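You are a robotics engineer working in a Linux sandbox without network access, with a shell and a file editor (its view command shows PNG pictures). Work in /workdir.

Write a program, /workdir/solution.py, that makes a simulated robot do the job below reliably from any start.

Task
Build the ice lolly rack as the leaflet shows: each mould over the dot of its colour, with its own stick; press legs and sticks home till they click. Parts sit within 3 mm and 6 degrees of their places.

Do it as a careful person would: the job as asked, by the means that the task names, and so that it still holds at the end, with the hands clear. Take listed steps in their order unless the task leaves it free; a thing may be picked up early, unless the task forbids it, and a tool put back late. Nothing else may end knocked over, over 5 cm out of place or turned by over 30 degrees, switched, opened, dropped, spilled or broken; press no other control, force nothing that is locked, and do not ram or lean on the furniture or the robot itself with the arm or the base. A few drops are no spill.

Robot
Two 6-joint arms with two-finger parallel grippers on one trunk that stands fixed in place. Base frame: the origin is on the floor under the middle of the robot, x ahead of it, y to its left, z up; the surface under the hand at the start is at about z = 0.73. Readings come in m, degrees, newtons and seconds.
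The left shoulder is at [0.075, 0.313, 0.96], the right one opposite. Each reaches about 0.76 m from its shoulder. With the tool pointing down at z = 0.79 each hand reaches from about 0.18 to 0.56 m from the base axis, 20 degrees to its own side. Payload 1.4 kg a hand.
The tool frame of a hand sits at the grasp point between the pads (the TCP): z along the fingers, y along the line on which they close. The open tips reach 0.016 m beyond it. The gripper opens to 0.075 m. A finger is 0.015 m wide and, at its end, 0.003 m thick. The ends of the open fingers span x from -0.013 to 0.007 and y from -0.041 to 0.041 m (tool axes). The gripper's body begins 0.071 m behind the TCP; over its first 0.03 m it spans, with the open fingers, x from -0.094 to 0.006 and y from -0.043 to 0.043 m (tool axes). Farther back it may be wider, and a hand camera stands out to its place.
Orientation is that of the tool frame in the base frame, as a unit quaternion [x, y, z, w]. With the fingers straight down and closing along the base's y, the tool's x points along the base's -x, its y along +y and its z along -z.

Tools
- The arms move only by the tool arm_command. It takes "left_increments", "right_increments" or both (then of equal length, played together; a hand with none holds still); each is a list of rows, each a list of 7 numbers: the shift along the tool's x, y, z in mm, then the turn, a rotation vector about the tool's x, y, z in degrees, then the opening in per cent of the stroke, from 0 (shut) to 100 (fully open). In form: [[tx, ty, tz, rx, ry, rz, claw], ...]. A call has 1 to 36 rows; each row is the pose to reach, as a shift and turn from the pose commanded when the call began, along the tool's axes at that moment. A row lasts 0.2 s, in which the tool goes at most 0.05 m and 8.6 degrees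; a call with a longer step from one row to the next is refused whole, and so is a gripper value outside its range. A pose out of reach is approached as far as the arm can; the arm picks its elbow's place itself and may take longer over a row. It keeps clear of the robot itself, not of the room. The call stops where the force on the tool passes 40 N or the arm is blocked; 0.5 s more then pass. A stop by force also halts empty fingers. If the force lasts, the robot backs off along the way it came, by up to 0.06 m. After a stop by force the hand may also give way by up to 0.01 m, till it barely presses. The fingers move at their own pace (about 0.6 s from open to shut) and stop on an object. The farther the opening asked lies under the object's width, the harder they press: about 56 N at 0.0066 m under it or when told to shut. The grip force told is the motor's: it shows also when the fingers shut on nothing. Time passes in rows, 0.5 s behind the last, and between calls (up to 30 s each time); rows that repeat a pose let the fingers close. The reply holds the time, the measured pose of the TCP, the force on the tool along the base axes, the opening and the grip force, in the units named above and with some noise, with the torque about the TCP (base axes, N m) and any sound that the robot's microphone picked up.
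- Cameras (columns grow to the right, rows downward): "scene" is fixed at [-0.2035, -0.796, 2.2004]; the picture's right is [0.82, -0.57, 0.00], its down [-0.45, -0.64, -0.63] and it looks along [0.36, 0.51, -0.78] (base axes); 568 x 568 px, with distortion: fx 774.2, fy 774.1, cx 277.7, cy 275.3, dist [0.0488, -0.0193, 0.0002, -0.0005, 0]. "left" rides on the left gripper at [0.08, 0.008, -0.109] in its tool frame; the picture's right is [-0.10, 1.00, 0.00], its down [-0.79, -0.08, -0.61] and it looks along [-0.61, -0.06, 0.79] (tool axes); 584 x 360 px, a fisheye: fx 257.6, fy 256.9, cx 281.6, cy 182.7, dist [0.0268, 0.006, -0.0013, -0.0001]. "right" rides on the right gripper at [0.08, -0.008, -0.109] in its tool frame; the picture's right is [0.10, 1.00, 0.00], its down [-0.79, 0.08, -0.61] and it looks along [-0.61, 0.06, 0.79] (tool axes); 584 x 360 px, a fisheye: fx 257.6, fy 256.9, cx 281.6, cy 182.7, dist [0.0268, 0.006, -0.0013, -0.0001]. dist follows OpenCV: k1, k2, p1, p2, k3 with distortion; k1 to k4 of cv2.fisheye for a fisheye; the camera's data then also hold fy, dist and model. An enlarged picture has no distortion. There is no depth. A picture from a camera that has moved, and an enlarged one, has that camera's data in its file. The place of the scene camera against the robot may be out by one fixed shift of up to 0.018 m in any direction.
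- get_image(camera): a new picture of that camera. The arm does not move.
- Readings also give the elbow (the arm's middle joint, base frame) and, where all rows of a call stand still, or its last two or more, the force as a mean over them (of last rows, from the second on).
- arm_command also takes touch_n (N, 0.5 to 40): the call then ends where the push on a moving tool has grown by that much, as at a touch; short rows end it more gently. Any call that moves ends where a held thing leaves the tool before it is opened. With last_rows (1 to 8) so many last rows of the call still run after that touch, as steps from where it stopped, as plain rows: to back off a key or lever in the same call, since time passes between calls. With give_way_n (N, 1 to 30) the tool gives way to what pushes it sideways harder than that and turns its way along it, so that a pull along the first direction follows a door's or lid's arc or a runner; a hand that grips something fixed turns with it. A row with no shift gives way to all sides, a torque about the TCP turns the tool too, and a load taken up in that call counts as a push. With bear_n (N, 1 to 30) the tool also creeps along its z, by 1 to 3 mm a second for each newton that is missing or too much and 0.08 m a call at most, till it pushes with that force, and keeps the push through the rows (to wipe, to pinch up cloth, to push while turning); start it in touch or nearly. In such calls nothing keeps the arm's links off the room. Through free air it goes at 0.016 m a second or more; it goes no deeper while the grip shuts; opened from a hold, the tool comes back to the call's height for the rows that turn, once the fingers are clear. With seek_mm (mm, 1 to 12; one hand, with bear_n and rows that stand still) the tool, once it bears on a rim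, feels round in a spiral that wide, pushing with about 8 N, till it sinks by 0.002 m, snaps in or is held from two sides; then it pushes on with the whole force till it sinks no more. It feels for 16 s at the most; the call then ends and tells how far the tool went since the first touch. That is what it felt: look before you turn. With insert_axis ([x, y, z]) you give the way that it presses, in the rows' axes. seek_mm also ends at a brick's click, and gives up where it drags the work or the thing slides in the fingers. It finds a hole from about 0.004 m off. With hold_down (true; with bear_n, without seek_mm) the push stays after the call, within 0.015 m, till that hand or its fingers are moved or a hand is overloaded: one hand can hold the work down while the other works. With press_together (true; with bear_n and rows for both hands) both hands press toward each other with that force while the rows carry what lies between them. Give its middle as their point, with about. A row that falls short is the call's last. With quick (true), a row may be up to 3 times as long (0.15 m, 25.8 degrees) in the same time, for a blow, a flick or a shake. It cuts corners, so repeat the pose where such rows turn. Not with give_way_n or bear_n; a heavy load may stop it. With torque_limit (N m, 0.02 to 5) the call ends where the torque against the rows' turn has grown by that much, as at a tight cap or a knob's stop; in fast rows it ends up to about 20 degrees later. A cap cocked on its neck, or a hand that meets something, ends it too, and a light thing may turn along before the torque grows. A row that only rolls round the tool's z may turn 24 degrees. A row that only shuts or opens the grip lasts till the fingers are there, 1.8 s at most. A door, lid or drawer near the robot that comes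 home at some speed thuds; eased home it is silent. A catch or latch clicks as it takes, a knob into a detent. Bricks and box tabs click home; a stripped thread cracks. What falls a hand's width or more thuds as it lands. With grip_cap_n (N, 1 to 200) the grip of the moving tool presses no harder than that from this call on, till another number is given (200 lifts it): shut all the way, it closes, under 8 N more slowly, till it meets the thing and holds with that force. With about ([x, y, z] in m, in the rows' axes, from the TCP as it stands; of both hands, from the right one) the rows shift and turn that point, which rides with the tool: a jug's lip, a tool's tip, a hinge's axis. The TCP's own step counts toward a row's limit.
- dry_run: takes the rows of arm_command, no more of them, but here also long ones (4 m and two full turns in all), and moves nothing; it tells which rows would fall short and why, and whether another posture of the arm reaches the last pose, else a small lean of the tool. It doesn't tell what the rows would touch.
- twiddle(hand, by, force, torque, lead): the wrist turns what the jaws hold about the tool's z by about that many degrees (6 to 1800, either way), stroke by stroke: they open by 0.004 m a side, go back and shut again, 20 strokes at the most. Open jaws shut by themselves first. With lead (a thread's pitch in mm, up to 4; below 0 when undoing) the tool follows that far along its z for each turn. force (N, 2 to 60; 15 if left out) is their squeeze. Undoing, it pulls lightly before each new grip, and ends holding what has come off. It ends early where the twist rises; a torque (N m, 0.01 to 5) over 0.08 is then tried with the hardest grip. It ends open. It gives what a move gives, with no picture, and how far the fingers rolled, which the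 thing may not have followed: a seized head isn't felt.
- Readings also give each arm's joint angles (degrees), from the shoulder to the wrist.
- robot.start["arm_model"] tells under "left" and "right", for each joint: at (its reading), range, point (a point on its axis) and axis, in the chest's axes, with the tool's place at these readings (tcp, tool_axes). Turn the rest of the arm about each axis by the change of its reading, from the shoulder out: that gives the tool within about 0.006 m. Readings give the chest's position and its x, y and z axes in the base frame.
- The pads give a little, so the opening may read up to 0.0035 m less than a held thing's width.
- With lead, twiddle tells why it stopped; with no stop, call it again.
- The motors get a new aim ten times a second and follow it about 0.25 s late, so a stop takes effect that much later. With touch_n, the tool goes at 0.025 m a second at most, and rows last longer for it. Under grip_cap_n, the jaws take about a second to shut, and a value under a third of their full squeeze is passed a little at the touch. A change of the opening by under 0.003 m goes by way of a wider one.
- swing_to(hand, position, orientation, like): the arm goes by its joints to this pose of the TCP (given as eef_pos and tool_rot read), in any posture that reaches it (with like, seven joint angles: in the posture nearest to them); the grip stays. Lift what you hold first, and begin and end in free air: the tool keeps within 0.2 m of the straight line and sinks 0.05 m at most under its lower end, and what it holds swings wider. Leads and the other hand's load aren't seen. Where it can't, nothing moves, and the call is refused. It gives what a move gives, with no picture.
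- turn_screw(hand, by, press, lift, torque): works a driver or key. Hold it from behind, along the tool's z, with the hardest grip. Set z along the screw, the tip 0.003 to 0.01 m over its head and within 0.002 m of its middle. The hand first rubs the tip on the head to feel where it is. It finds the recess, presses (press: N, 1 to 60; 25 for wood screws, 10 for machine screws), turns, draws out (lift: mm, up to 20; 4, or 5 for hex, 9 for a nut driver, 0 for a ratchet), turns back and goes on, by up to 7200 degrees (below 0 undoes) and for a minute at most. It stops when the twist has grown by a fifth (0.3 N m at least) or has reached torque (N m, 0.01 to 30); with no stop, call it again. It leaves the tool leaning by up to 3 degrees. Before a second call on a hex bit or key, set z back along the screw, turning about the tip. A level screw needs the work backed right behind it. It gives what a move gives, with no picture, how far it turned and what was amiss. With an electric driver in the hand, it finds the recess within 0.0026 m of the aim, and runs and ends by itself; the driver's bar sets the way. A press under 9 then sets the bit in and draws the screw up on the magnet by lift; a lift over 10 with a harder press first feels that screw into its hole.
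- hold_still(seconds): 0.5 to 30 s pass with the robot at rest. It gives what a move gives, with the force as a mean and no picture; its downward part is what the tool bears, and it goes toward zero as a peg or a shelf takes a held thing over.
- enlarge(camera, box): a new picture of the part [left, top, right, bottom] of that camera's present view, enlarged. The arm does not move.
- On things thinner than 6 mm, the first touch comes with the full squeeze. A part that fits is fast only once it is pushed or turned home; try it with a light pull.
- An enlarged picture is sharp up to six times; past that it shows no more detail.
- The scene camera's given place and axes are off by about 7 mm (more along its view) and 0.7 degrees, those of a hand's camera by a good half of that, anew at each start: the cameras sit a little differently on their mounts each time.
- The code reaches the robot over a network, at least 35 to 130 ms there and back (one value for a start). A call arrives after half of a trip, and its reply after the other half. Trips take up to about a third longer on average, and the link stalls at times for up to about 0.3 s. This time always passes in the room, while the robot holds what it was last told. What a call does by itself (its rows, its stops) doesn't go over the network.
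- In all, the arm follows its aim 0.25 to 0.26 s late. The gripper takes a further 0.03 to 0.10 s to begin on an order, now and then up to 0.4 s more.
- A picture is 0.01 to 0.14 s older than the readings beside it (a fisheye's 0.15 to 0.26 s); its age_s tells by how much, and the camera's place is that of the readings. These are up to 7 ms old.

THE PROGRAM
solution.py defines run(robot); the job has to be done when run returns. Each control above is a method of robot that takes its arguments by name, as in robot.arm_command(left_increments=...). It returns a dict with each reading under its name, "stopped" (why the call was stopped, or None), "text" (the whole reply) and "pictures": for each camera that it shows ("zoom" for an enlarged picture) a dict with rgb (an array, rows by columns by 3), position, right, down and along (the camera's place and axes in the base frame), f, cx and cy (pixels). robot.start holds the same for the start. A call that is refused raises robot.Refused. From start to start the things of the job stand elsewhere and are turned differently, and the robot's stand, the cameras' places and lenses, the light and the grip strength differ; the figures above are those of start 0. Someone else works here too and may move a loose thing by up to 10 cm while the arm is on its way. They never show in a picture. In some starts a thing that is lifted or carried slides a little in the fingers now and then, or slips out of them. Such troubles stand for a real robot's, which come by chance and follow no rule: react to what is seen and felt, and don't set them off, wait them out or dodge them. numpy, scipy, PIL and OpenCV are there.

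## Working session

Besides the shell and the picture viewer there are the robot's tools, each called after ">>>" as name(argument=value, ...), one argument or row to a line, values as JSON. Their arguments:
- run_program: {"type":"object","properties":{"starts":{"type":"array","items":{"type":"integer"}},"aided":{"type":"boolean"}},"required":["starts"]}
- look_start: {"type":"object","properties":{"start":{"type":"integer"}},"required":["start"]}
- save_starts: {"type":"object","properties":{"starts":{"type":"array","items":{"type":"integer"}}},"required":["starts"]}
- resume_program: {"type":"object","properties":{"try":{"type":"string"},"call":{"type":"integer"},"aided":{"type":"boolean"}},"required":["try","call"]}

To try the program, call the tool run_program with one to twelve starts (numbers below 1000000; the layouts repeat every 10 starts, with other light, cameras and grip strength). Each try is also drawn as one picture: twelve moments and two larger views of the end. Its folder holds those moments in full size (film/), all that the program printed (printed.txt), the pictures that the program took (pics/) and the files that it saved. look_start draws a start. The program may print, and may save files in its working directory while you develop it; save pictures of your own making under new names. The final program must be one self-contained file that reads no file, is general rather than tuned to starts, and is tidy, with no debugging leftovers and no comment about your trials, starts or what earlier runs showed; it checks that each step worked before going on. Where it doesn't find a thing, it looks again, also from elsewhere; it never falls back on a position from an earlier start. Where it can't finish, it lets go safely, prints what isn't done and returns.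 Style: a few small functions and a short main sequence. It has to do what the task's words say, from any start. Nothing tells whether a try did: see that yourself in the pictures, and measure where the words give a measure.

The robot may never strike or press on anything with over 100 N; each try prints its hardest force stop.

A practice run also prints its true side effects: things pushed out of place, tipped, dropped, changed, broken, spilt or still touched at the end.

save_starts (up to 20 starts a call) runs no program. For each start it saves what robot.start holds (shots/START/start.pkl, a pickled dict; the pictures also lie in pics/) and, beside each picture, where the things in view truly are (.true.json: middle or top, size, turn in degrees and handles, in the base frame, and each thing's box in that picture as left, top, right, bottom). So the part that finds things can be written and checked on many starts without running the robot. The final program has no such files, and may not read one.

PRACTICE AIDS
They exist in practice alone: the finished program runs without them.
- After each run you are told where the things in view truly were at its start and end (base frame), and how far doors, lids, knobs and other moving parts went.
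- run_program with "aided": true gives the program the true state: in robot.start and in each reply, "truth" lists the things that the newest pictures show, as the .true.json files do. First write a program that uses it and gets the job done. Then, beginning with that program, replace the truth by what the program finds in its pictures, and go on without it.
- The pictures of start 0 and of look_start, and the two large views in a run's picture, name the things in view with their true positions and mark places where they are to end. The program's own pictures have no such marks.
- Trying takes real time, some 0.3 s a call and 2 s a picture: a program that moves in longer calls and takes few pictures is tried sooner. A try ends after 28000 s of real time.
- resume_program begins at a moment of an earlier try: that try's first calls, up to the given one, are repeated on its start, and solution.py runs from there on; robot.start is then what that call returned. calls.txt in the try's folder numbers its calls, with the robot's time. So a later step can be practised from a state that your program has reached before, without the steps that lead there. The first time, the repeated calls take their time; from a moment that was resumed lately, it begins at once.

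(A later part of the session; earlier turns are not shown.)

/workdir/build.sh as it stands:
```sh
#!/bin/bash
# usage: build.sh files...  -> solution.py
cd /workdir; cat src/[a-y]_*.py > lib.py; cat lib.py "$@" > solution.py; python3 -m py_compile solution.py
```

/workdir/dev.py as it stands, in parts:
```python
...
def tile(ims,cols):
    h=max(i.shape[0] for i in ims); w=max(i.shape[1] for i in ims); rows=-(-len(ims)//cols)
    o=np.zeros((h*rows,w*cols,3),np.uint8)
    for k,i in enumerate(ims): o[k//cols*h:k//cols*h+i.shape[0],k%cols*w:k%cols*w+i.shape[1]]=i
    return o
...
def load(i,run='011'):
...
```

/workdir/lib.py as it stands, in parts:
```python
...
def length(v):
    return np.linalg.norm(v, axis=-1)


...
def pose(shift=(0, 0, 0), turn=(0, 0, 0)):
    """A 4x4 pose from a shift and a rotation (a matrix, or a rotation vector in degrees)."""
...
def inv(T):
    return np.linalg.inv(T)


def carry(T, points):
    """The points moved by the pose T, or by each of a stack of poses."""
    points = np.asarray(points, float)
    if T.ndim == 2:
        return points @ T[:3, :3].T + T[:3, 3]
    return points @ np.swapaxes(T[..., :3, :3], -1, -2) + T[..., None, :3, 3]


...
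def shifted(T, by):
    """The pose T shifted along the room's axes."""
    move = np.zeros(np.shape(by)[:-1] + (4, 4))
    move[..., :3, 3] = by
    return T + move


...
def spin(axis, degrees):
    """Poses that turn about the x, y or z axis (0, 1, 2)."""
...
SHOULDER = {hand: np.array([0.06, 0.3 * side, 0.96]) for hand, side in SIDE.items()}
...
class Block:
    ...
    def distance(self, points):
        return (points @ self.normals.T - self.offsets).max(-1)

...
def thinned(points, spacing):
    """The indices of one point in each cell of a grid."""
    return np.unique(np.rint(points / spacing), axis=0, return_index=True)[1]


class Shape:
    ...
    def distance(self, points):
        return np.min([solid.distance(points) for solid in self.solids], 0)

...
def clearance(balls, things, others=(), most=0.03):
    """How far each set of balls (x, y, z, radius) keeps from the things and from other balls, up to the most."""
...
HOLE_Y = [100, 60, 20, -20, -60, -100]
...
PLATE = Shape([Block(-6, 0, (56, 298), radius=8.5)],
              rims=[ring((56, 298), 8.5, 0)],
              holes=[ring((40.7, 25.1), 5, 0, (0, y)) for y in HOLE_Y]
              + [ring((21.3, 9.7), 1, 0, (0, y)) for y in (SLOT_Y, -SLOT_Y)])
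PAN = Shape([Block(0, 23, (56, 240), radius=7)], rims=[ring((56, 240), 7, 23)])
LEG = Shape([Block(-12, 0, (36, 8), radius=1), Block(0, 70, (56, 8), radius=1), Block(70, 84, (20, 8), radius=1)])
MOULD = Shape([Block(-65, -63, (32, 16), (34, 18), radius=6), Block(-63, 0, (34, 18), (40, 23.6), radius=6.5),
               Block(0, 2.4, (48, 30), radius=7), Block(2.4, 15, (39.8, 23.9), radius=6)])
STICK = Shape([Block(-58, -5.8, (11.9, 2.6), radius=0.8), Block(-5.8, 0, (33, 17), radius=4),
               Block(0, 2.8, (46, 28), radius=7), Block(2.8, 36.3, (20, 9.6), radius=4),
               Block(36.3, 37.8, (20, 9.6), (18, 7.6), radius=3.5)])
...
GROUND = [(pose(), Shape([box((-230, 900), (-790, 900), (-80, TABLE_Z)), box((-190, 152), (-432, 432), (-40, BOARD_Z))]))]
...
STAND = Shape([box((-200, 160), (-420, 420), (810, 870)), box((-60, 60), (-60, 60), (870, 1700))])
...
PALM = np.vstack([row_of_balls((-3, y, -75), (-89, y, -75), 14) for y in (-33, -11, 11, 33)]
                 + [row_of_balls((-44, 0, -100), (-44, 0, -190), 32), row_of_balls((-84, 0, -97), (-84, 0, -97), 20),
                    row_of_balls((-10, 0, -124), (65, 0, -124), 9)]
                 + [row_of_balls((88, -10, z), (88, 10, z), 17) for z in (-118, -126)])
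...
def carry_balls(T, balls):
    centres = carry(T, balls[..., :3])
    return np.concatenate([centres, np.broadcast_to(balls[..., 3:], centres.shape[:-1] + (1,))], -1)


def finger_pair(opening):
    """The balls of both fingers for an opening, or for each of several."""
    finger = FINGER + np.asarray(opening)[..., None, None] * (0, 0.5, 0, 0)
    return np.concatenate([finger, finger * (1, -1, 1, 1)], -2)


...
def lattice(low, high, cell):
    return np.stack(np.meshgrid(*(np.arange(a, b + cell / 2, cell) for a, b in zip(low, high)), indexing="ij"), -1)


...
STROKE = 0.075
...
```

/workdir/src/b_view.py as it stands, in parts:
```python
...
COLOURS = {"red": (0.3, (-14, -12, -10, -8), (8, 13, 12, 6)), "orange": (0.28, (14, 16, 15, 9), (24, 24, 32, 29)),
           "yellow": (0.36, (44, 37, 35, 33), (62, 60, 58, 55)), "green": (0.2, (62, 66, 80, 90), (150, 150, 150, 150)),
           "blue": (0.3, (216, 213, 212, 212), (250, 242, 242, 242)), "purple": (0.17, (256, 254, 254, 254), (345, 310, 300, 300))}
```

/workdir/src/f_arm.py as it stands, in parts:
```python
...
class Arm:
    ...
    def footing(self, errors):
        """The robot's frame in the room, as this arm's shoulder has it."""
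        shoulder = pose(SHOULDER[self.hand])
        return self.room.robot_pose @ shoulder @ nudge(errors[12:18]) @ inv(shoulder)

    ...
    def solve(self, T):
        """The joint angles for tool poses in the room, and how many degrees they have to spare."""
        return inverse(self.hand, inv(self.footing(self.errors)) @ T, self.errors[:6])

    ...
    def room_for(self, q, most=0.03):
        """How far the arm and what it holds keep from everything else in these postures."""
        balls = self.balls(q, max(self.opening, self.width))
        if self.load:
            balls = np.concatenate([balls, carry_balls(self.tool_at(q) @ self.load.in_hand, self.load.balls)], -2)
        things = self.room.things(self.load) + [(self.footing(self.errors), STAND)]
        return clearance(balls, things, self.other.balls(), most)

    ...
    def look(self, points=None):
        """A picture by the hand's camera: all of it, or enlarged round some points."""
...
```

```bash
cd /workdir && cat > src/i_plan.py <<'E'


# ---------------------------------------------------------------- choosing grips

HALF_TURNS = spin(2, [0, 180])
HANDOVER_COST = 1.5


def hand_balls(T, opening):
    """The balls of a gripper alone."""
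    return np.concatenate([carry_balls(T, finger_pair(opening)), carry_balls(T, PALM)], -2)


def backed(T, by):
    """The tool pose T drawn back along the fingers."""
    return T @ pose((0, 0, -by))


class Grips:
    """The ways to grip a shape: tool poses in its frame, with the width gripped and a cost for each.

    A site is a point, the axis along which the fingers close there, the width, how far the tips go past it, a cost.
    """

    def __init__(self, shape, sites):
        found = [(pose(np.divide(point, 1000)) @ spin(2, flip + 90 * (axis == "x")) @ spin(1, angle)
                  @ pose((-0.001, 0, depth / 1000 - 0.016)), width / 1000, cost + 0.04 * (12 - depth))
                 for point, axis, width, depths, cost in sites
                 for depth in depths for flip in (0, 180) for angle in range(0, 360, 15)]
        T, width, cost = (np.array(column) for column in zip(*found))
        keep = clearance(hand_balls(T, width), [(pose(), shape)]) > -0.0008
        for by in (0, 0.015, 0.03, 0.05):
            keep &= clearance(hand_balls(backed(T, by), width + 0.01), [(pose(), shape)]) > 0.002
        self.T, self.width, self.cost = T[keep], width[keep], cost[keep]
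        self.trees = {}

    def apart(self, T, width, k):
        """How far a hand in grip k keeps from one at the pose T, while either may be open."""
        ours = np.vstack([hand_balls(T, width + more) for more in (0, 0.016)])
        theirs = np.vstack([hand_balls(self.T[k], self.width[k] + more) for more in (0, 0.016)])
        return (cdist(ours[:, :3], theirs[:, :3]) - ours[:, 3:] - theirs[:, 3]).min()


def tightness(spare, space):
    """The cost of a posture near the joints' ends or near an obstacle: infinite where it can't be taken."""
    cost = 3 / spare.clip(0.1) + 0.003 / space.clip(0.0001) - 0.3
    return np.where((spare > 1.5) & (space > 0.001), cost.clip(0), np.inf)


def pose_costs(arm, T, opening, things):
    """The cost of each of several tool poses."""
    q, spare = arm.solve(T)
    space, able = np.zeros(len(T)), np.flatnonzero(spare > 1.5)
    if len(able):
        balls = arm.balls(q[able], np.broadcast_to(opening, len(T))[able])
        space[able] = clearance(balls, things + [(arm.footing(arm.errors), STAND)], most=0.015)
    return tightness(spare, space)


def place_costs(arm, part, grips, width):
    """For each grip and each of the part's two ways round, the cost of putting it in its place."""
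    costs, things = [], arm.room.things(part)
    for turn in HALF_TURNS:
        T = part.goal @ turn @ grips
        cost = 0.8 * (1 + T[:, 2, 2]) + pose_costs(arm, T, width + 0.008, things)
        for other, opening in ((shifted(T, (part.kind.entry + 0.02) * Z), width), (backed(T, 0.04), width + 0.008)):
            able = np.isfinite(cost)
            cost[able] += 0.3 * pose_costs(arm, other[able], np.broadcast_to(opening, len(T))[able], things)
        costs.append(cost)
    return np.array(costs)


def pick_costs(arm, part):
    grips, things = part.kind.grips, arm.room.things(part)
    T = part.pose @ grips.T
    cost = pose_costs(arm, T, grips.width + 0.01, things)
    able = np.isfinite(cost)
    cost[able] += 0.3 * pose_costs(arm, backed(T[able], 0.03), grips.width[able] + 0.01, things)
    return cost + grips.cost
E
cat > src/j_parts.py <<'E'


# ---------------------------------------------------------------- the kinds of parts

class Kind:
    """A shape, how it may be gripped, and how far it goes down into its place."""

    def __init__(self, name, shape, entry, sites):
        self.name, self.shape, self.entry, self.grips = name, shape, entry / 1000, Grips(shape, sites)


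def kinds():
    return [Kind("pan", PAN, 14, [((0, y, 19), "x", 56, (4,), abs(y) / 50) for y in (0, 30, -30, 60, -60)]),
            Kind("leg", LEG, 12, [((0, 0, 58), "y", 8, (12,), 0), ((0, 0, 25), "y", 8, (12,), 0.2),
                                  ((0, 0, 60), "x", 56, (12,), 0.3), ((0, 0, 25), "x", 56, (12,), 0.4)]),
            Kind("plate", PLATE, 14, [((0, y, -3), "x", 56, (8,), abs(y) / 50) for y in (0, 30, -30, 60, -60)]),
            Kind("mould", MOULD, 65, [((0, 0, 10), "y", 23.9, (6, 12), 0), ((0, 0, 10), "x", 39.8, (5, 10), 0.1),
                                      ((0, 0, -20), "y", 21.8, (12, 6), 0), ((0, 0, -20), "x", 38.1, (12, 6), 0.1),
                                      ((0, 0, -50), "y", 19.2, (12, 6), 0.1), ((0, 0, -50), "x", 35.2, (12, 6), 0.2)]),
            Kind("stick", STICK, 58, [((0, 0, 18), "y", 9.6, (10, 5), 0), ((0, 0, 18), "x", 20, (10, 5), 0.05),
                                      ((0, 0, 29), "y", 9.6, (10, 5), 0.1), ((0, 0, 29), "x", 20, (10, 5), 0.15),
                                      ((0, 0, 1.4), "y", 28, (10, 5), 0.4), ((0, 0, 1.4), "x", 46, (10, 5), 0.4),
                                      ((0, 0, -24), "x", 11.9, (10, 5), 0.3), ((0, 0, -46), "x", 11.9, (10, 5), 0.4),
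                                      ((0, 0, -24), "y", 2.6, (10, 5), 0.2), ((0, 0, -46), "y", 2.6, (10, 5), 0.3)])]


class Part:
    def __init__(self, kind, look, goal=None):
        self.kind, self.shape, self.look, self.goal = kind, kind.shape, look, goal
        self.name = f"{look} {kind.name}" if look in COLOURS else kind.name
        self.pose, self.score, self.in_hand, self.done = None, 0.0, None, False
E
sed -i 's/self.load.balls/self.load.shape.balls/' src/f_arm.py
./build.sh exp/none.py
cat > t19.py <<'E'
from dev import *
import time
t0=time.time(); K={k.name:k for k in kinds()}; print({n:len(k.grips.T) for n,k in K.items()},time.time()-t0)
def setup(i):
    room=load(i); F=pickle.load(open(f'v/found{i}.pkl','rb')); room.views=None
    P=[Part(K['mould'],c,pose((0,y/1e3,.076))) for c,y in zip(COLOURS,HOLE_Y)]+[Part(K['stick'],c,pose((0,y/1e3,.091))) for c,y in zip(COLOURS,HOLE_Y)]+[Part(K['plate'],'white',pose((0,0,.076))),Part(K['pan'],'grey',pose((0,0,-.01))),Part(K['leg'],'grey',pose((0,.137,0))),Part(K['leg'],'grey',pose((0,-.137,0)))]
    for p,T in zip(P,F):
        h=clearance(carry_balls(T[None],p.shape.balls),room.fixed)[0]; p.pose=shifted(T,-Z*min(h,0))
    room.parts=[P[k] for k in (13,14,15,12,*range(12))]
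    return room
if __name__=='__main__':
  for i in map(int,sys.argv[1:]):
    room=setup(i); out=[]; t0=time.time()
    for p in room.parts:
        g=p.kind.grips; pc=[pick_costs(a,p) for a in room.arms]; qc=[place_costs(a,p,g.T,g.width).min(0) for a in room.arms]
        d=min((a+b).min() for a,b in zip(pc,qc)); f=lambda c:'-' if not np.isfinite(c).any() else '%.1f'%c.min()
        out.append(f"{p.look[:2]}{p.kind.name[:2]} {'D%.1f'%d if d<1.5 else f(pc[0])+'/'+f(pc[1])+'>'+f(qc[0])+'/'+f(qc[1])+('d%.1f'%d if d<9 else '')}{' !!' if not np.isfinite(pc).any() else ''}"); p.pose=p.goal
    print(i,'%.0fs'%(time.time()-t0),' | '.join(out))
E
python3 t19.py 0 1 2 3 4 5 6 7 8 9
```

```text
{'pan': 148, 'leg': 178, 'plate': 140, 'mould': 276, 'stick': 644} 0.6610338687896729
0 1s grpa D1.2 | grle D0.0 | grle D0.1 | whpl D0.4 | remo -/->0.5/1.4 !! | ormo D1.0 | yemo D1.0 | grmo D1.0 | blmo D1.1 | pumo 0.4/->1.1/0.7d1.6 | rest -/0.5>0.0/0.6 | orst -/->0.0/0.3 !! | yest -/0.9>0.0/0.2 | grst -/0.4>0.1/0.2 | blst -/0.7>0.1/0.1 | pust 0.3/0.4>0.1/0.1
1 1s grpa D0.9 | grle D0.0 | grle D0.4 | whpl D0.5 | remo D1.4 | ormo D1.4 | yemo -/->1.4/1.1 !! | grmo 0.2/0.5>1.4/0.8d1.7 | blmo -/->1.4/0.7 !! | pumo 0.2/->1.4/0.7d1.8 | rest -/->0.1/0.2 !! | orst -/->0.2/0.2 !! | yest -/->0.2/0.1 !! | grst -/0.5>0.3/0.1 | blst -/->0.4/0.1 !! | pust -/0.7>0.6/0.1
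2 1s grpa D0.7 | grle D0.0 | grle D0.3 | whpl D0.4 | remo D1.0 | ormo D1.1 | yemo D1.4 | grmo -/0.4>1.2/0.6d1.5 | blmo 0.2/->1.4/0.6 | pumo 0.2/0.3>1.4/0.5d1.7 | rest -/0.5>0.1/0.1 | orst -/0.4>0.1/0.1 | yest -/->0.1/0.1 !! | grst -/->0.2/0.1 !! | blst 0.8/0.8>0.3/0.0d2.3 | pust -/->0.4/0.0 !!
3 1s grpa D1.2 | grle D0.0 | grle D0.1 | whpl D0.4 | remo -/->0.6/1.4 !! | ormo -/->0.6/1.4 !! | yemo -/->0.6/1.4 !! | grmo D1.1 | blmo D1.4 | pumo D1.4 | rest -/0.5>0.0/0.4 | orst 1.0/0.4>0.0/0.3 | yest -/0.3>0.1/0.2 | grst -/0.5>0.1/0.1 | blst 1.1/0.5>0.1/0.1 | pust -/0.5>0.2/0.1d2.3
4 1s grpa -/0.9>0.6/0.4d1.6 | grle D0.0 | grle D0.5 | whpl D0.5 | remo -/->0.8/1.4 !! | ormo D1.4 | yemo -/->1.2/1.1 !! | grmo 0.2/->1.3/1.1d1.5 | blmo 0.5/->1.4/0.7 | pumo 0.6/->1.4/0.6 | rest 1.2/0.5>0.1/0.3 | orst -/1.0>0.1/0.2 | yest -/0.4>0.1/0.1 | grst -/0.9>0.2/0.1 | blst -/1.2>0.2/0.1 | pust -/0.4>0.4/0.0
5 1s grpa D0.9 | grle D0.0 | grle 0.4/->0.2/0.0 | whpl D0.4 | remo D1.0 | ormo D1.0 | yemo D1.1 | grmo D1.4 | blmo D1.4 | pumo 0.2/->1.4/0.6 | rest 0.5/0.5>0.0/0.2d3.0 | orst 1.3/0.5>0.1/0.1 | yest -/1.7>0.1/0.1 | grst -/0.5>0.1/0.1 | blst 0.6/0.5>0.2/0.1 | pust -/->0.2/0.0 !!
6 1s grpa D0.7 | grle D0.0 | grle D0.4 | whpl D0.4 | remo D0.9 | ormo D1.0 | yemo D1.0 | grmo D1.4 | blmo -/->1.2/0.5 !! | pumo D1.4 | rest -/0.5>0.0/0.1 | orst -/0.5>0.1/0.1 | yest 0.5/0.5>0.1/0.1 | grst -/1.1>0.1/0.1 | blst -/0.5>0.1/0.0 | pust -/0.4>0.2/0.0d1.6
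7 1s grpa D0.7 | grle D0.1 | grle D0.5 | whpl D0.4 | remo D0.8 | ormo D1.0 | yemo D1.0 | grmo D1.0 | blmo D1.2 | pumo D1.0 | rest -/1.4>0.0/0.1 | orst -/0.5>0.0/0.1 | yest 0.5/0.5>0.0/0.1 | grst -/0.4>0.1/0.1 | blst -/1.6>0.1/0.0d2.7 | pust -/->0.1/0.0 !!
8 1s grpa D0.9 | grle D0.0 | grle D0.4 | whpl D0.5 | remo -/->1.0/1.4 !! | ormo -/->1.2/1.2 !! | yemo 0.2/0.6>1.4/1.1d1.8 | grmo 0.2/->1.4/0.8d1.9 | blmo 0.3/->1.4/0.7 | pumo 1.1/->1.4/0.7 | rest -/->0.1/0.2 !! | orst -/0.5>0.2/0.1 | yest -/0.4>0.2/0.1 | grst -/0.5>0.3/0.1 | blst -/->0.4/0.1 !! | pust D0.6
9 1s grpa -/0.6>0.4/0.4d1.5 | grle D0.0 | grle D0.4 | whpl -/->0.0/0.0 !! | remo D0.9 | ormo D0.9 | yemo D1.0 | grmo D0.9 | blmo D1.4 | pumo 0.2/0.2>1.7/0.4d2.1 | rest -/0.5>0.0/0.1 | orst -/0.5>0.0/0.0 | yest 2.6/0.7>0.1/0.0 | grst -/->0.1/0.0 !! | blst 0.5/0.5>0.1/0.0 | pust -/0.5>0.2/0.0d3.4
```

```bash
cd /workdir && cat > t20.py <<'E'
from t19 import *
for i in range(10):
    room=setup(i)
    for p in room.parts:
        g=p.kind.grips; pc=[pick_costs(a,p) for a in room.arms]
        if not np.isfinite(pc).any():
            c=carry(p.pose,p.shape.middle); a=room.arms[int(c[1]<0)]; T=p.pose@g.T; q,spare=a.solve(T); ok=spare>1.5
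            th=room.things(p); B=a.balls(q,g.width+.01); sp=clearance(B,th,most=.015); spg=clearance(B,GROUND,most=.015); st=clearance(B,[(a.footing(a.errors),STAND)])
            r=length((carry(inv(a.footing(a.errors)),c)-SHOULDER[a.hand])[:2]); d=c-carry(a.footing(a.errors),SHOULDER[a.hand]); az=np.degrees(np.arctan2(p.pose[1,2],p.pose[0,2])-np.arctan2(d[1],d[0]))
            print(i,p.name,(c*1e3).round(),'r %.3f'%r,'tilt %.0f'%np.degrees(np.arccos(p.pose[2,2])),'az %.0f'%((az+180)%360-180),'reach',ok.sum(),'free',(sp>.001).sum(),'best space in reach %.1f (ground %.1f) stand %.1f'%(sp[ok].max()*1e3,spg[ok].max()*1e3,st[ok].max()*1e3) if ok.any() else '','best spare of free %.1f'%spare[sp>.001].max() if (sp>.001).any() else '')
        p.pose=p.goal
E
python3 t20.py
```

```text
{'pan': 148, 'leg': 178, 'plate': 140, 'mould': 276, 'stick': 644} 0.7302749156951904
0 red mould [177. 337.  12.] r 0.583 tilt 4 az -137 reach 1 free 9 best space in reach -28.9 (ground -28.4) stand 30.0 best spare of free -28.7
0 orange stick [ 198. -229.  -12.] r 0.602 tilt 90 az 153 reach 83 free 0 best space in reach -6.2 (ground 8.2) stand 30.0 
1 yellow mould [196. 338.  11.] r 0.652 tilt 1 az -78 reach 8 free 10 best space in reach -27.4 (ground -27.4) stand 30.0 best spare of free -22.0
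1 blue mould [210. 387. -14.] r 0.667 tilt 87 az -35 reach 65 free 0 best space in reach -23.6 (ground 3.1) stand 30.0 
1 red stick [110.  29.  -1.] r 0.655 tilt 105 az 27 reach 110 free 0 best space in reach -8.9 (ground 15.0) stand 30.0 
1 orange stick [ 179. -405.  -15.] r 0.645 tilt 80 az -157 reach 122 free 0 best space in reach -8.3 (ground 3.5) stand 30.0 
1 yellow stick [ 99. -58.  -1.] r 0.575 tilt 105 az 64 reach 125 free 5 best space in reach -7.8 (ground 15.0) stand 30.0 best spare of free -18.2
1 blue stick [ 174. -595.   -8.] r 0.712 tilt 103 az 176 reach 51 free 169 best space in reach -9.3 (ground -9.3) stand 30.0 best spare of free -18.8
2 yellow stick [ 152. -428.  -12.] r 0.571 tilt 105 az -53 reach 121 free 2 best space in reach -9.2 (ground 7.9) stand 30.0 best spare of free -157.9
2 green stick [ 193. -255.  -11.] r 0.581 tilt 99 az 97 reach 99 free 0 best space in reach -15.1 (ground -10.2) stand 30.0 
2 purple stick [ 148. -350.    2.] r 0.547 tilt 122 az 16 reach 127 free 3 best space in reach -0.3 (ground 15.0) stand 30.0 best spare of free -75.9
3 red mould [162. 453.  15.] r 0.585 tilt 14 az 38 reach 12 free 9 best space in reach -8.3 (ground -8.3) stand 30.0 best spare of free -22.3
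3 orange mould [ 49. 372.  -0.] r 0.453 tilt 77 az -109 reach 33 free 0 best space in reach -9.0 (ground 15.0) stand 30.0 
3 yellow mould [144. 259.  23.] r 0.535 tilt 6 az 26 reach 4 free 10 best space in reach -15.3 (ground -15.3) stand 30.0 best spare of free -26.3
4 red mould [196. 424.  13.] r 0.650 tilt 1 az -180 reach 9 free 5 best space in reach -5.1 (ground 15.0) stand 30.0 best spare of free -28.2
4 yellow mould [190. 276.  11.] r 0.634 tilt 1 az -165 reach 12 free 9 best space in reach -12.1 (ground 15.0) stand 30.0 best spare of free -23.0
5 purple stick [88. -2. -4.] r 0.563 tilt 77 az 137 reach 141 free 0 best space in reach -8.9 (ground 13.2) stand 30.0 
6 blue mould [206. 249. -13.] r 0.558 tilt 95 az 1 reach 63 free 0 best space in reach -5.5 (ground 9.7) stand 30.0 
7 purple stick [ 164. -383.   -7.] r 0.518 tilt 109 az 57 reach 127 free 0 best space in reach -2.2 (ground 11.9) stand 30.0 
8 red mould [177. 297.  11.] r 0.630 tilt 1 az -155 reach 11 free 3 best space in reach -18.0 (ground 15.0) stand 30.0 best spare of free -14.7
8 orange mould [235. 462. -12.] r 0.692 tilt 95 az 6 reach 60 free 0 best space in reach -11.5 (ground -6.2) stand 30.0 
8 red stick [87. 44.  0.] r 0.624 tilt 104 az -105 reach 84 free 0 best space in reach -18.4 (ground 4.8) stand 30.0 
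8 blue stick [117.  15.   5.] r 0.664 tilt 85 az 130 reach 78 free 0 best space in reach -6.3 (ground 12.6) stand 30.0 
9 plate [-126.    0.   -3.] r 0.393 tilt 1 az 69 reach 27 free 60 best space in reach 6.9 (ground 6.9) stand -3.5 best spare of free 67.8
9 green stick [  92. -322.    0.] r 0.379 tilt 106 az -176 reach 64 free 5 best space in reach 2.2 (ground 15.0) stand 30.0 best spare of free 6.7
```

```bash
cd /workdir && cat > src/i_plan.py <<'E'


# ---------------------------------------------------------------- grips

HALF_TURNS = spin(2, [0, 180])
PAD_POINT = np.array([0.001, 0, 0.010])


def pad_points():
    """Points (x, z) on a finger's inner face, counted from the pad's point, in mm."""
    x, z = lattice((-59, -39), (7, 15), 2).reshape(-1, 2).T
    return np.c_[x, z][x >= np.interp(z, (-38, -22, 16), (-56, -37, -3))] - 1000 * PAD_POINT[::2]


def hand_balls(T, opening):
    """The balls of a gripper alone."""
    return np.concatenate([carry_balls(T, finger_pair(opening)), carry_balls(T, PALM)], -2)


def backed(T, by):
    """The tool pose T drawn back along the fingers."""
    return T @ pose((0, 0, -by))


class Grips:
    """The ways to grip a shape.

    A grip is seven numbers: the axis of closing (0 for y, 1 for x), which way round the hand is, the place of
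    the pads on that face (two, in mm), the angle from which the fingers come, and two angles of skew.
    """

    def __init__(self, shape, random):
        self.shape, self.pad = shape, pad_points()
        self.low = np.floor(1000 * shape.corners.min(0)).astype(int) - 3
        high = np.ceil(1000 * shape.corners.max(0)).astype(int) + 3
        solid = np.array([shape.distance(slab / 1000) < 1e-5 for slab in lattice(self.low, high, 1)])
        self.faces = [solid.sum(1), solid.sum(0)]
        spots = [(axis, *(cell + self.low[[axis, 2]])) for axis, face in enumerate(self.faces)
                 for cell in np.argwhere((face > 0) & (face < 64))]
        axis, u, z = np.array(spots)[random.integers(len(spots), size=12000)].T
        numbers = np.c_[axis, random.integers(2, size=len(u)), u, z, random.uniform(0, 360, len(u)), 0 * u, 0 * u]
        T, width, cost = self.make(numbers)
        keep = np.flatnonzero(cost < 1.5)[:4000]
        for by in (0, 0.02, 0.05):
            keep = keep[clearance(hand_balls(backed(T[keep], by), width[keep] + 0.012), [(pose(), shape)]) > 0.002]
        self.numbers = numbers[keep]
        best = keep[np.argsort(cost[keep])]
        best = best[thinned(np.c_[numbers[best, :2] * 99, numbers[best, 2:4] / (shape.radius * 400), numbers[best, 4] / 15], 1)]
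        self.T, self.width, self.cost = T[best], width[best], cost[best]

    def make(self, numbers):
        """The tool poses in the shape's frame, the widths gripped and the costs."""
        axis, flip, u, z, angle, roll, yaw = numbers.T
        square = shifted(spin(1, angle) @ spin(2, 180 * flip), np.c_[u, 0 * u, z] / 1000)
        covered = np.rint(self.pad @ np.swapaxes(square[:, :3:2, :3:2], 1, 2) + np.c_[u, z][:, None]).astype(int)
        most, least = np.zeros((2,) + covered.shape[:2])
        for k, face in enumerate(self.faces):
            cells = tuple(np.moveaxis((covered[axis == k] - self.low[[k, 2]]).clip(0, np.array(face.shape) - 1), -1, 0))
            most[axis == k], least[axis == k] = ndimage.maximum_filter(face, 3)[cells], face[cells]
        width = most.max(1)
        touch = (least >= width[:, None] - 2) & (least > 0) & (self.pad[:, 1] > -22)
        count = touch.sum(1) + 1e-6
        spread = np.sqrt((touch @ (self.pad ** 2).sum(1) / count - ((touch @ self.pad / count[:, None]) ** 2).sum(1)).clip(0.01))
        lever = length((touch[..., None] * covered).sum(1) / count[:, None] / 1000 - (0, self.shape.middle[2]))
        skew = np.hypot(roll, yaw)
        cost = 2.5 / count + (0.5 + 2 * lever * self.shape.radius / 0.003) / spread + (skew / 25) ** 2 + (skew > 28) * 9 + (width > 63) * 9
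        T = spin(2, 90 * axis) @ square @ spin(0, roll) @ spin(2, yaw) @ pose(-PAD_POINT)
        return T, (width - 0.5) / 1000, cost


def opening_for(width, numbers):
    return np.minimum(width + 0.011 + 0.0005 * np.hypot(numbers[..., 5], numbers[..., 6]), STROKE)


def tightness(spare, space):
    """The cost of a posture near the joints' ends or near an obstacle; over 10 where it can't be taken."""
    lack = (1.5 - spare).clip(0) / 3 + (0.001 - space).clip(0) * 1000
    return np.where(lack > 0, 10 + lack, (3 / spare.clip(1) + 0.003 / space.clip(0.001) - 0.3).clip(0))


def pose_costs(arm, T, opening, things):
    """The cost of each of several tool poses."""
    q, spare = arm.solve(T)
    space, able = np.full(len(T), -0.03), np.flatnonzero(spare > -20)
    if len(able):
        balls = arm.balls(q[able], np.broadcast_to(opening, len(T))[able])
        space[able] = clearance(balls, things + [(arm.footing(arm.errors), STAND)], most=0.015)
    return tightness(spare, space)


def place_costs(arm, part, grips, width):
    """For each of the part's two ways round and each grip, the cost of putting it in its place."""
    costs, things = [], arm.room.things(part)
    for turn in HALF_TURNS:
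        T = part.goal @ turn @ grips
        cost = 0.8 * (1 + T[:, 2, 2]) + pose_costs(arm, T, width + 0.008, things)
        for other, opening in ((shifted(T, (part.kind.entry + 0.02) * Z), width), (backed(T, 0.04), width + 0.008)):
            able = cost < 10
            more = pose_costs(arm, other[able], np.broadcast_to(opening, len(T))[able], things)
            cost[able] += np.where(more < 10, 0.3 * more, more)
        costs.append(cost)
    return np.array(costs)


def pick_grips(arm, part, things):
    """Grips with which the arm can take hold of the part, and their costs, cheapest first."""
    grips, random = part.kind.grips, arm.room.random
    tried = np.tile(grips.numbers, (3, 1))
    tried[len(grips.numbers):, 5:] = random.normal(0, 12, (2 * len(grips.numbers), 2))
    numbers, costs = np.zeros((0, 7)), np.zeros(0)
    for scale in (1.5, 1.5, 1, 1, 0.6, 0.6, 0.3):
        T, width, cost = grips.make(tried)
        T, spare = part.pose @ T, arm.solve(part.pose @ T)[1]
        keep = np.flatnonzero((cost < 3) & (spare > -20) & (T[:, 2, 2] < 0.3))[:2500]
        if not len(keep):
            break
        opening = opening_for(width[keep], tried[keep])
        cost = cost[keep] + pose_costs(arm, T[keep], opening, things + [(part.pose, part.shape)])
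        numbers, costs = np.vstack([numbers, tried[keep]]), np.r_[costs, cost]
        order = np.argsort(costs)
        order = order[np.sort(thinned(numbers[order, :5] / (0.1, 0.1, 400 * part.shape.radius, 400 * part.shape.radius, 20), 1))][:80]
        numbers, costs = numbers[order], costs[order]
        tried = numbers[np.minimum(*random.integers(len(numbers), size=(2, 500)))]
        tried = tried + scale * random.normal(size=tried.shape) * (0, 0, 2, 2, 5, 5, 5)
    return numbers, costs
E
cat > src/j_parts.py <<'E'


# ---------------------------------------------------------------- the kinds of parts

class Kind:
    """A shape, how it may be gripped, and how far it goes down into its place."""

    def __init__(self, name, shape, entry):
        self.name, self.shape, self.entry, self.grips = name, shape, entry / 1000, Grips(shape, np.random.default_rng(0))


def kinds():
    return [Kind("pan", PAN, 14), Kind("leg", LEG, 12), Kind("plate", PLATE, 14), Kind("mould", MOULD, 65), Kind("stick", STICK, 58)]


class Part:
    def __init__(self, kind, look, goal=None):
        self.kind, self.shape, self.look, self.goal = kind, kind.shape, look, goal
        self.name = f"{look} {kind.name}" if look in COLOURS else kind.name
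        self.pose, self.score, self.in_hand, self.done = None, 0.0, None, False
E
./build.sh exp/none.py
cat > t20.py <<'E'
from t19 import *
print({n:len(k.grips.numbers) for n,k in K.items()})
for i in map(int,sys.argv[1:]):
    room=setup(i); t0=time.time(); out=[]; start=[p.pose for p in room.parts]
    for p in room.parts:
        def best(th):
            R=[pick_grips(a,p,th) for a in room.arms]; return min([(c[0],n[0]) for n,c in R if len(c)],key=lambda a:a[0])
        c,n=best(room.things(p)); s=f'{p.look[:2]}{p.kind.name[:2]} {c:.1f}'
        if c>2.5:
            c0,n0=best(room.fixed+[(T,o.shape) for T,o in zip(start,room.parts) if o is not p]); c1,_=best(room.fixed); s+=f' !!(start {c0:.1f} alone {c1:.1f} at {(carry(p.pose,p.shape.middle)*1e3).round().astype(int)})'
        out.append(s); p.pose=p.goal
    print(i,'%.0fs'%(time.time()-t0),' | '.join(out),flush=True)
E
export OMP_NUM_THREADS=1 OPENBLAS_NUM_THREADS=1; (python3 t20.py 0 1 2 3 4 > v/o1 2>&1 & python3 t20.py 5 6 7 8 9 > v/o2 2>&1; wait); cat v/o1 v/o2
```

```text
{'pan': 188, 'leg': 849, 'plate': 144, 'mould': 1015, 'stick': 700} 4.996914386749268
{'pan': 2459, 'leg': 3604, 'plate': 2079, 'mould': 3822, 'stick': 3797}
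0 28s grpa 0.4 | grle 0.3 | grle 0.4 | whpl 0.4 | remo 0.6 | ormo 0.5 | yemo 0.5 | grmo 0.5 | blmo 0.6 | pumo 0.6 | rest 0.7 | orst 2.5 !!(start 3.2 alone 2.9 at [ 198 -229  -12]) | yest 0.7 | grst 0.6 | blst 0.7 | pust 0.4
1 26s grpa 0.4 | grle 0.3 | grle 0.3 | whpl 0.4 | remo 0.4 | ormo 0.6 | yemo 0.6 | grmo 0.5 | blmo 11.0 !!(start 11.4 alone 2.3 at [210 387 -14]) | pumo 0.5 | rest 1.2 | orst 1.6 | yest 0.8 | grst 0.5 | blst 0.9 | pust 0.7
2 22s grpa 0.4 | grle 0.3 | grle 0.3 | whpl 0.4 | remo 0.5 | ormo 0.4 | yemo 0.5 | grmo 0.6 | blmo 0.4 | pumo 0.4 | rest 0.6 | orst 0.6 | yest 1.2 | grst 1.7 | blst 0.6 | pust 0.7
3 21s grpa 0.4 | grle 0.3 | grle 0.3 | whpl 0.4 | remo 0.7 | ormo 1.2 | yemo 0.6 | grmo 0.5 | blmo 0.6 | pumo 0.5 | rest 0.5 | orst 0.4 | yest 0.5 | grst 0.8 | blst 0.5 | pust 0.6
4 24s grpa 0.5 | grle 0.3 | grle 0.3 | whpl 0.4 | remo 0.7 | ormo 0.6 | yemo 0.8 | grmo 0.5 | blmo 0.7 | pumo 0.9 | rest 0.6 | orst 0.9 | yest 0.6 | grst 0.5 | blst 0.8 | pust 0.5
{'pan': 188, 'leg': 849, 'plate': 144, 'mould': 1015, 'stick': 700} 4.792780876159668
{'pan': 2459, 'leg': 3604, 'plate': 2079, 'mould': 3822, 'stick': 3797}
5 24s grpa 0.5 | grle 0.3 | grle 0.4 | whpl 0.4 | remo 0.5 | ormo 0.4 | yemo 0.5 | grmo 0.6 | blmo 0.6 | pumo 0.5 | rest 0.6 | orst 0.5 | yest 0.8 | grst 0.7 | blst 0.6 | pust 1.1
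6 25s grpa 0.4 | grle 0.4 | grle 0.3 | whpl 0.4 | remo 0.6 | ormo 0.4 | yemo 0.5 | grmo 0.6 | blmo 0.8 | pumo 0.6 | rest 0.5 | orst 0.6 | yest 0.5 | grst 0.5 | blst 0.6 | pust 0.6
7 26s grpa 0.4 | grle 0.4 | grle 0.3 | whpl 0.4 | remo 0.4 | ormo 0.5 | yemo 0.5 | grmo 0.4 | blmo 0.5 | pumo 0.5 | rest 0.5 | orst 0.6 | yest 0.6 | grst 0.6 | blst 0.9 | pust 0.9
8 23s grpa 0.4 | grle 0.3 | grle 0.3 | whpl 0.4 | remo 0.8 | ormo 12.9 !!(start 13.4 alone 13.1 at [235 462 -12]) | yemo 0.4 | grmo 0.5 | blmo 0.4 | pumo 0.8 | rest 1.9 | orst 0.6 | yest 0.6 | grst 0.6 | blst 0.7 | pust 0.6
9 23s grpa 0.5 | grle 0.4 | grle 0.4 | whpl 0.8 | remo 0.6 | ormo 0.5 | yemo 0.6 | grmo 0.4 | blmo 0.6 | pumo 0.5 | rest 0.7 | orst 0.7 | yest 0.6 | grst 0.9 | blst 0.5 | pust 0.6
```

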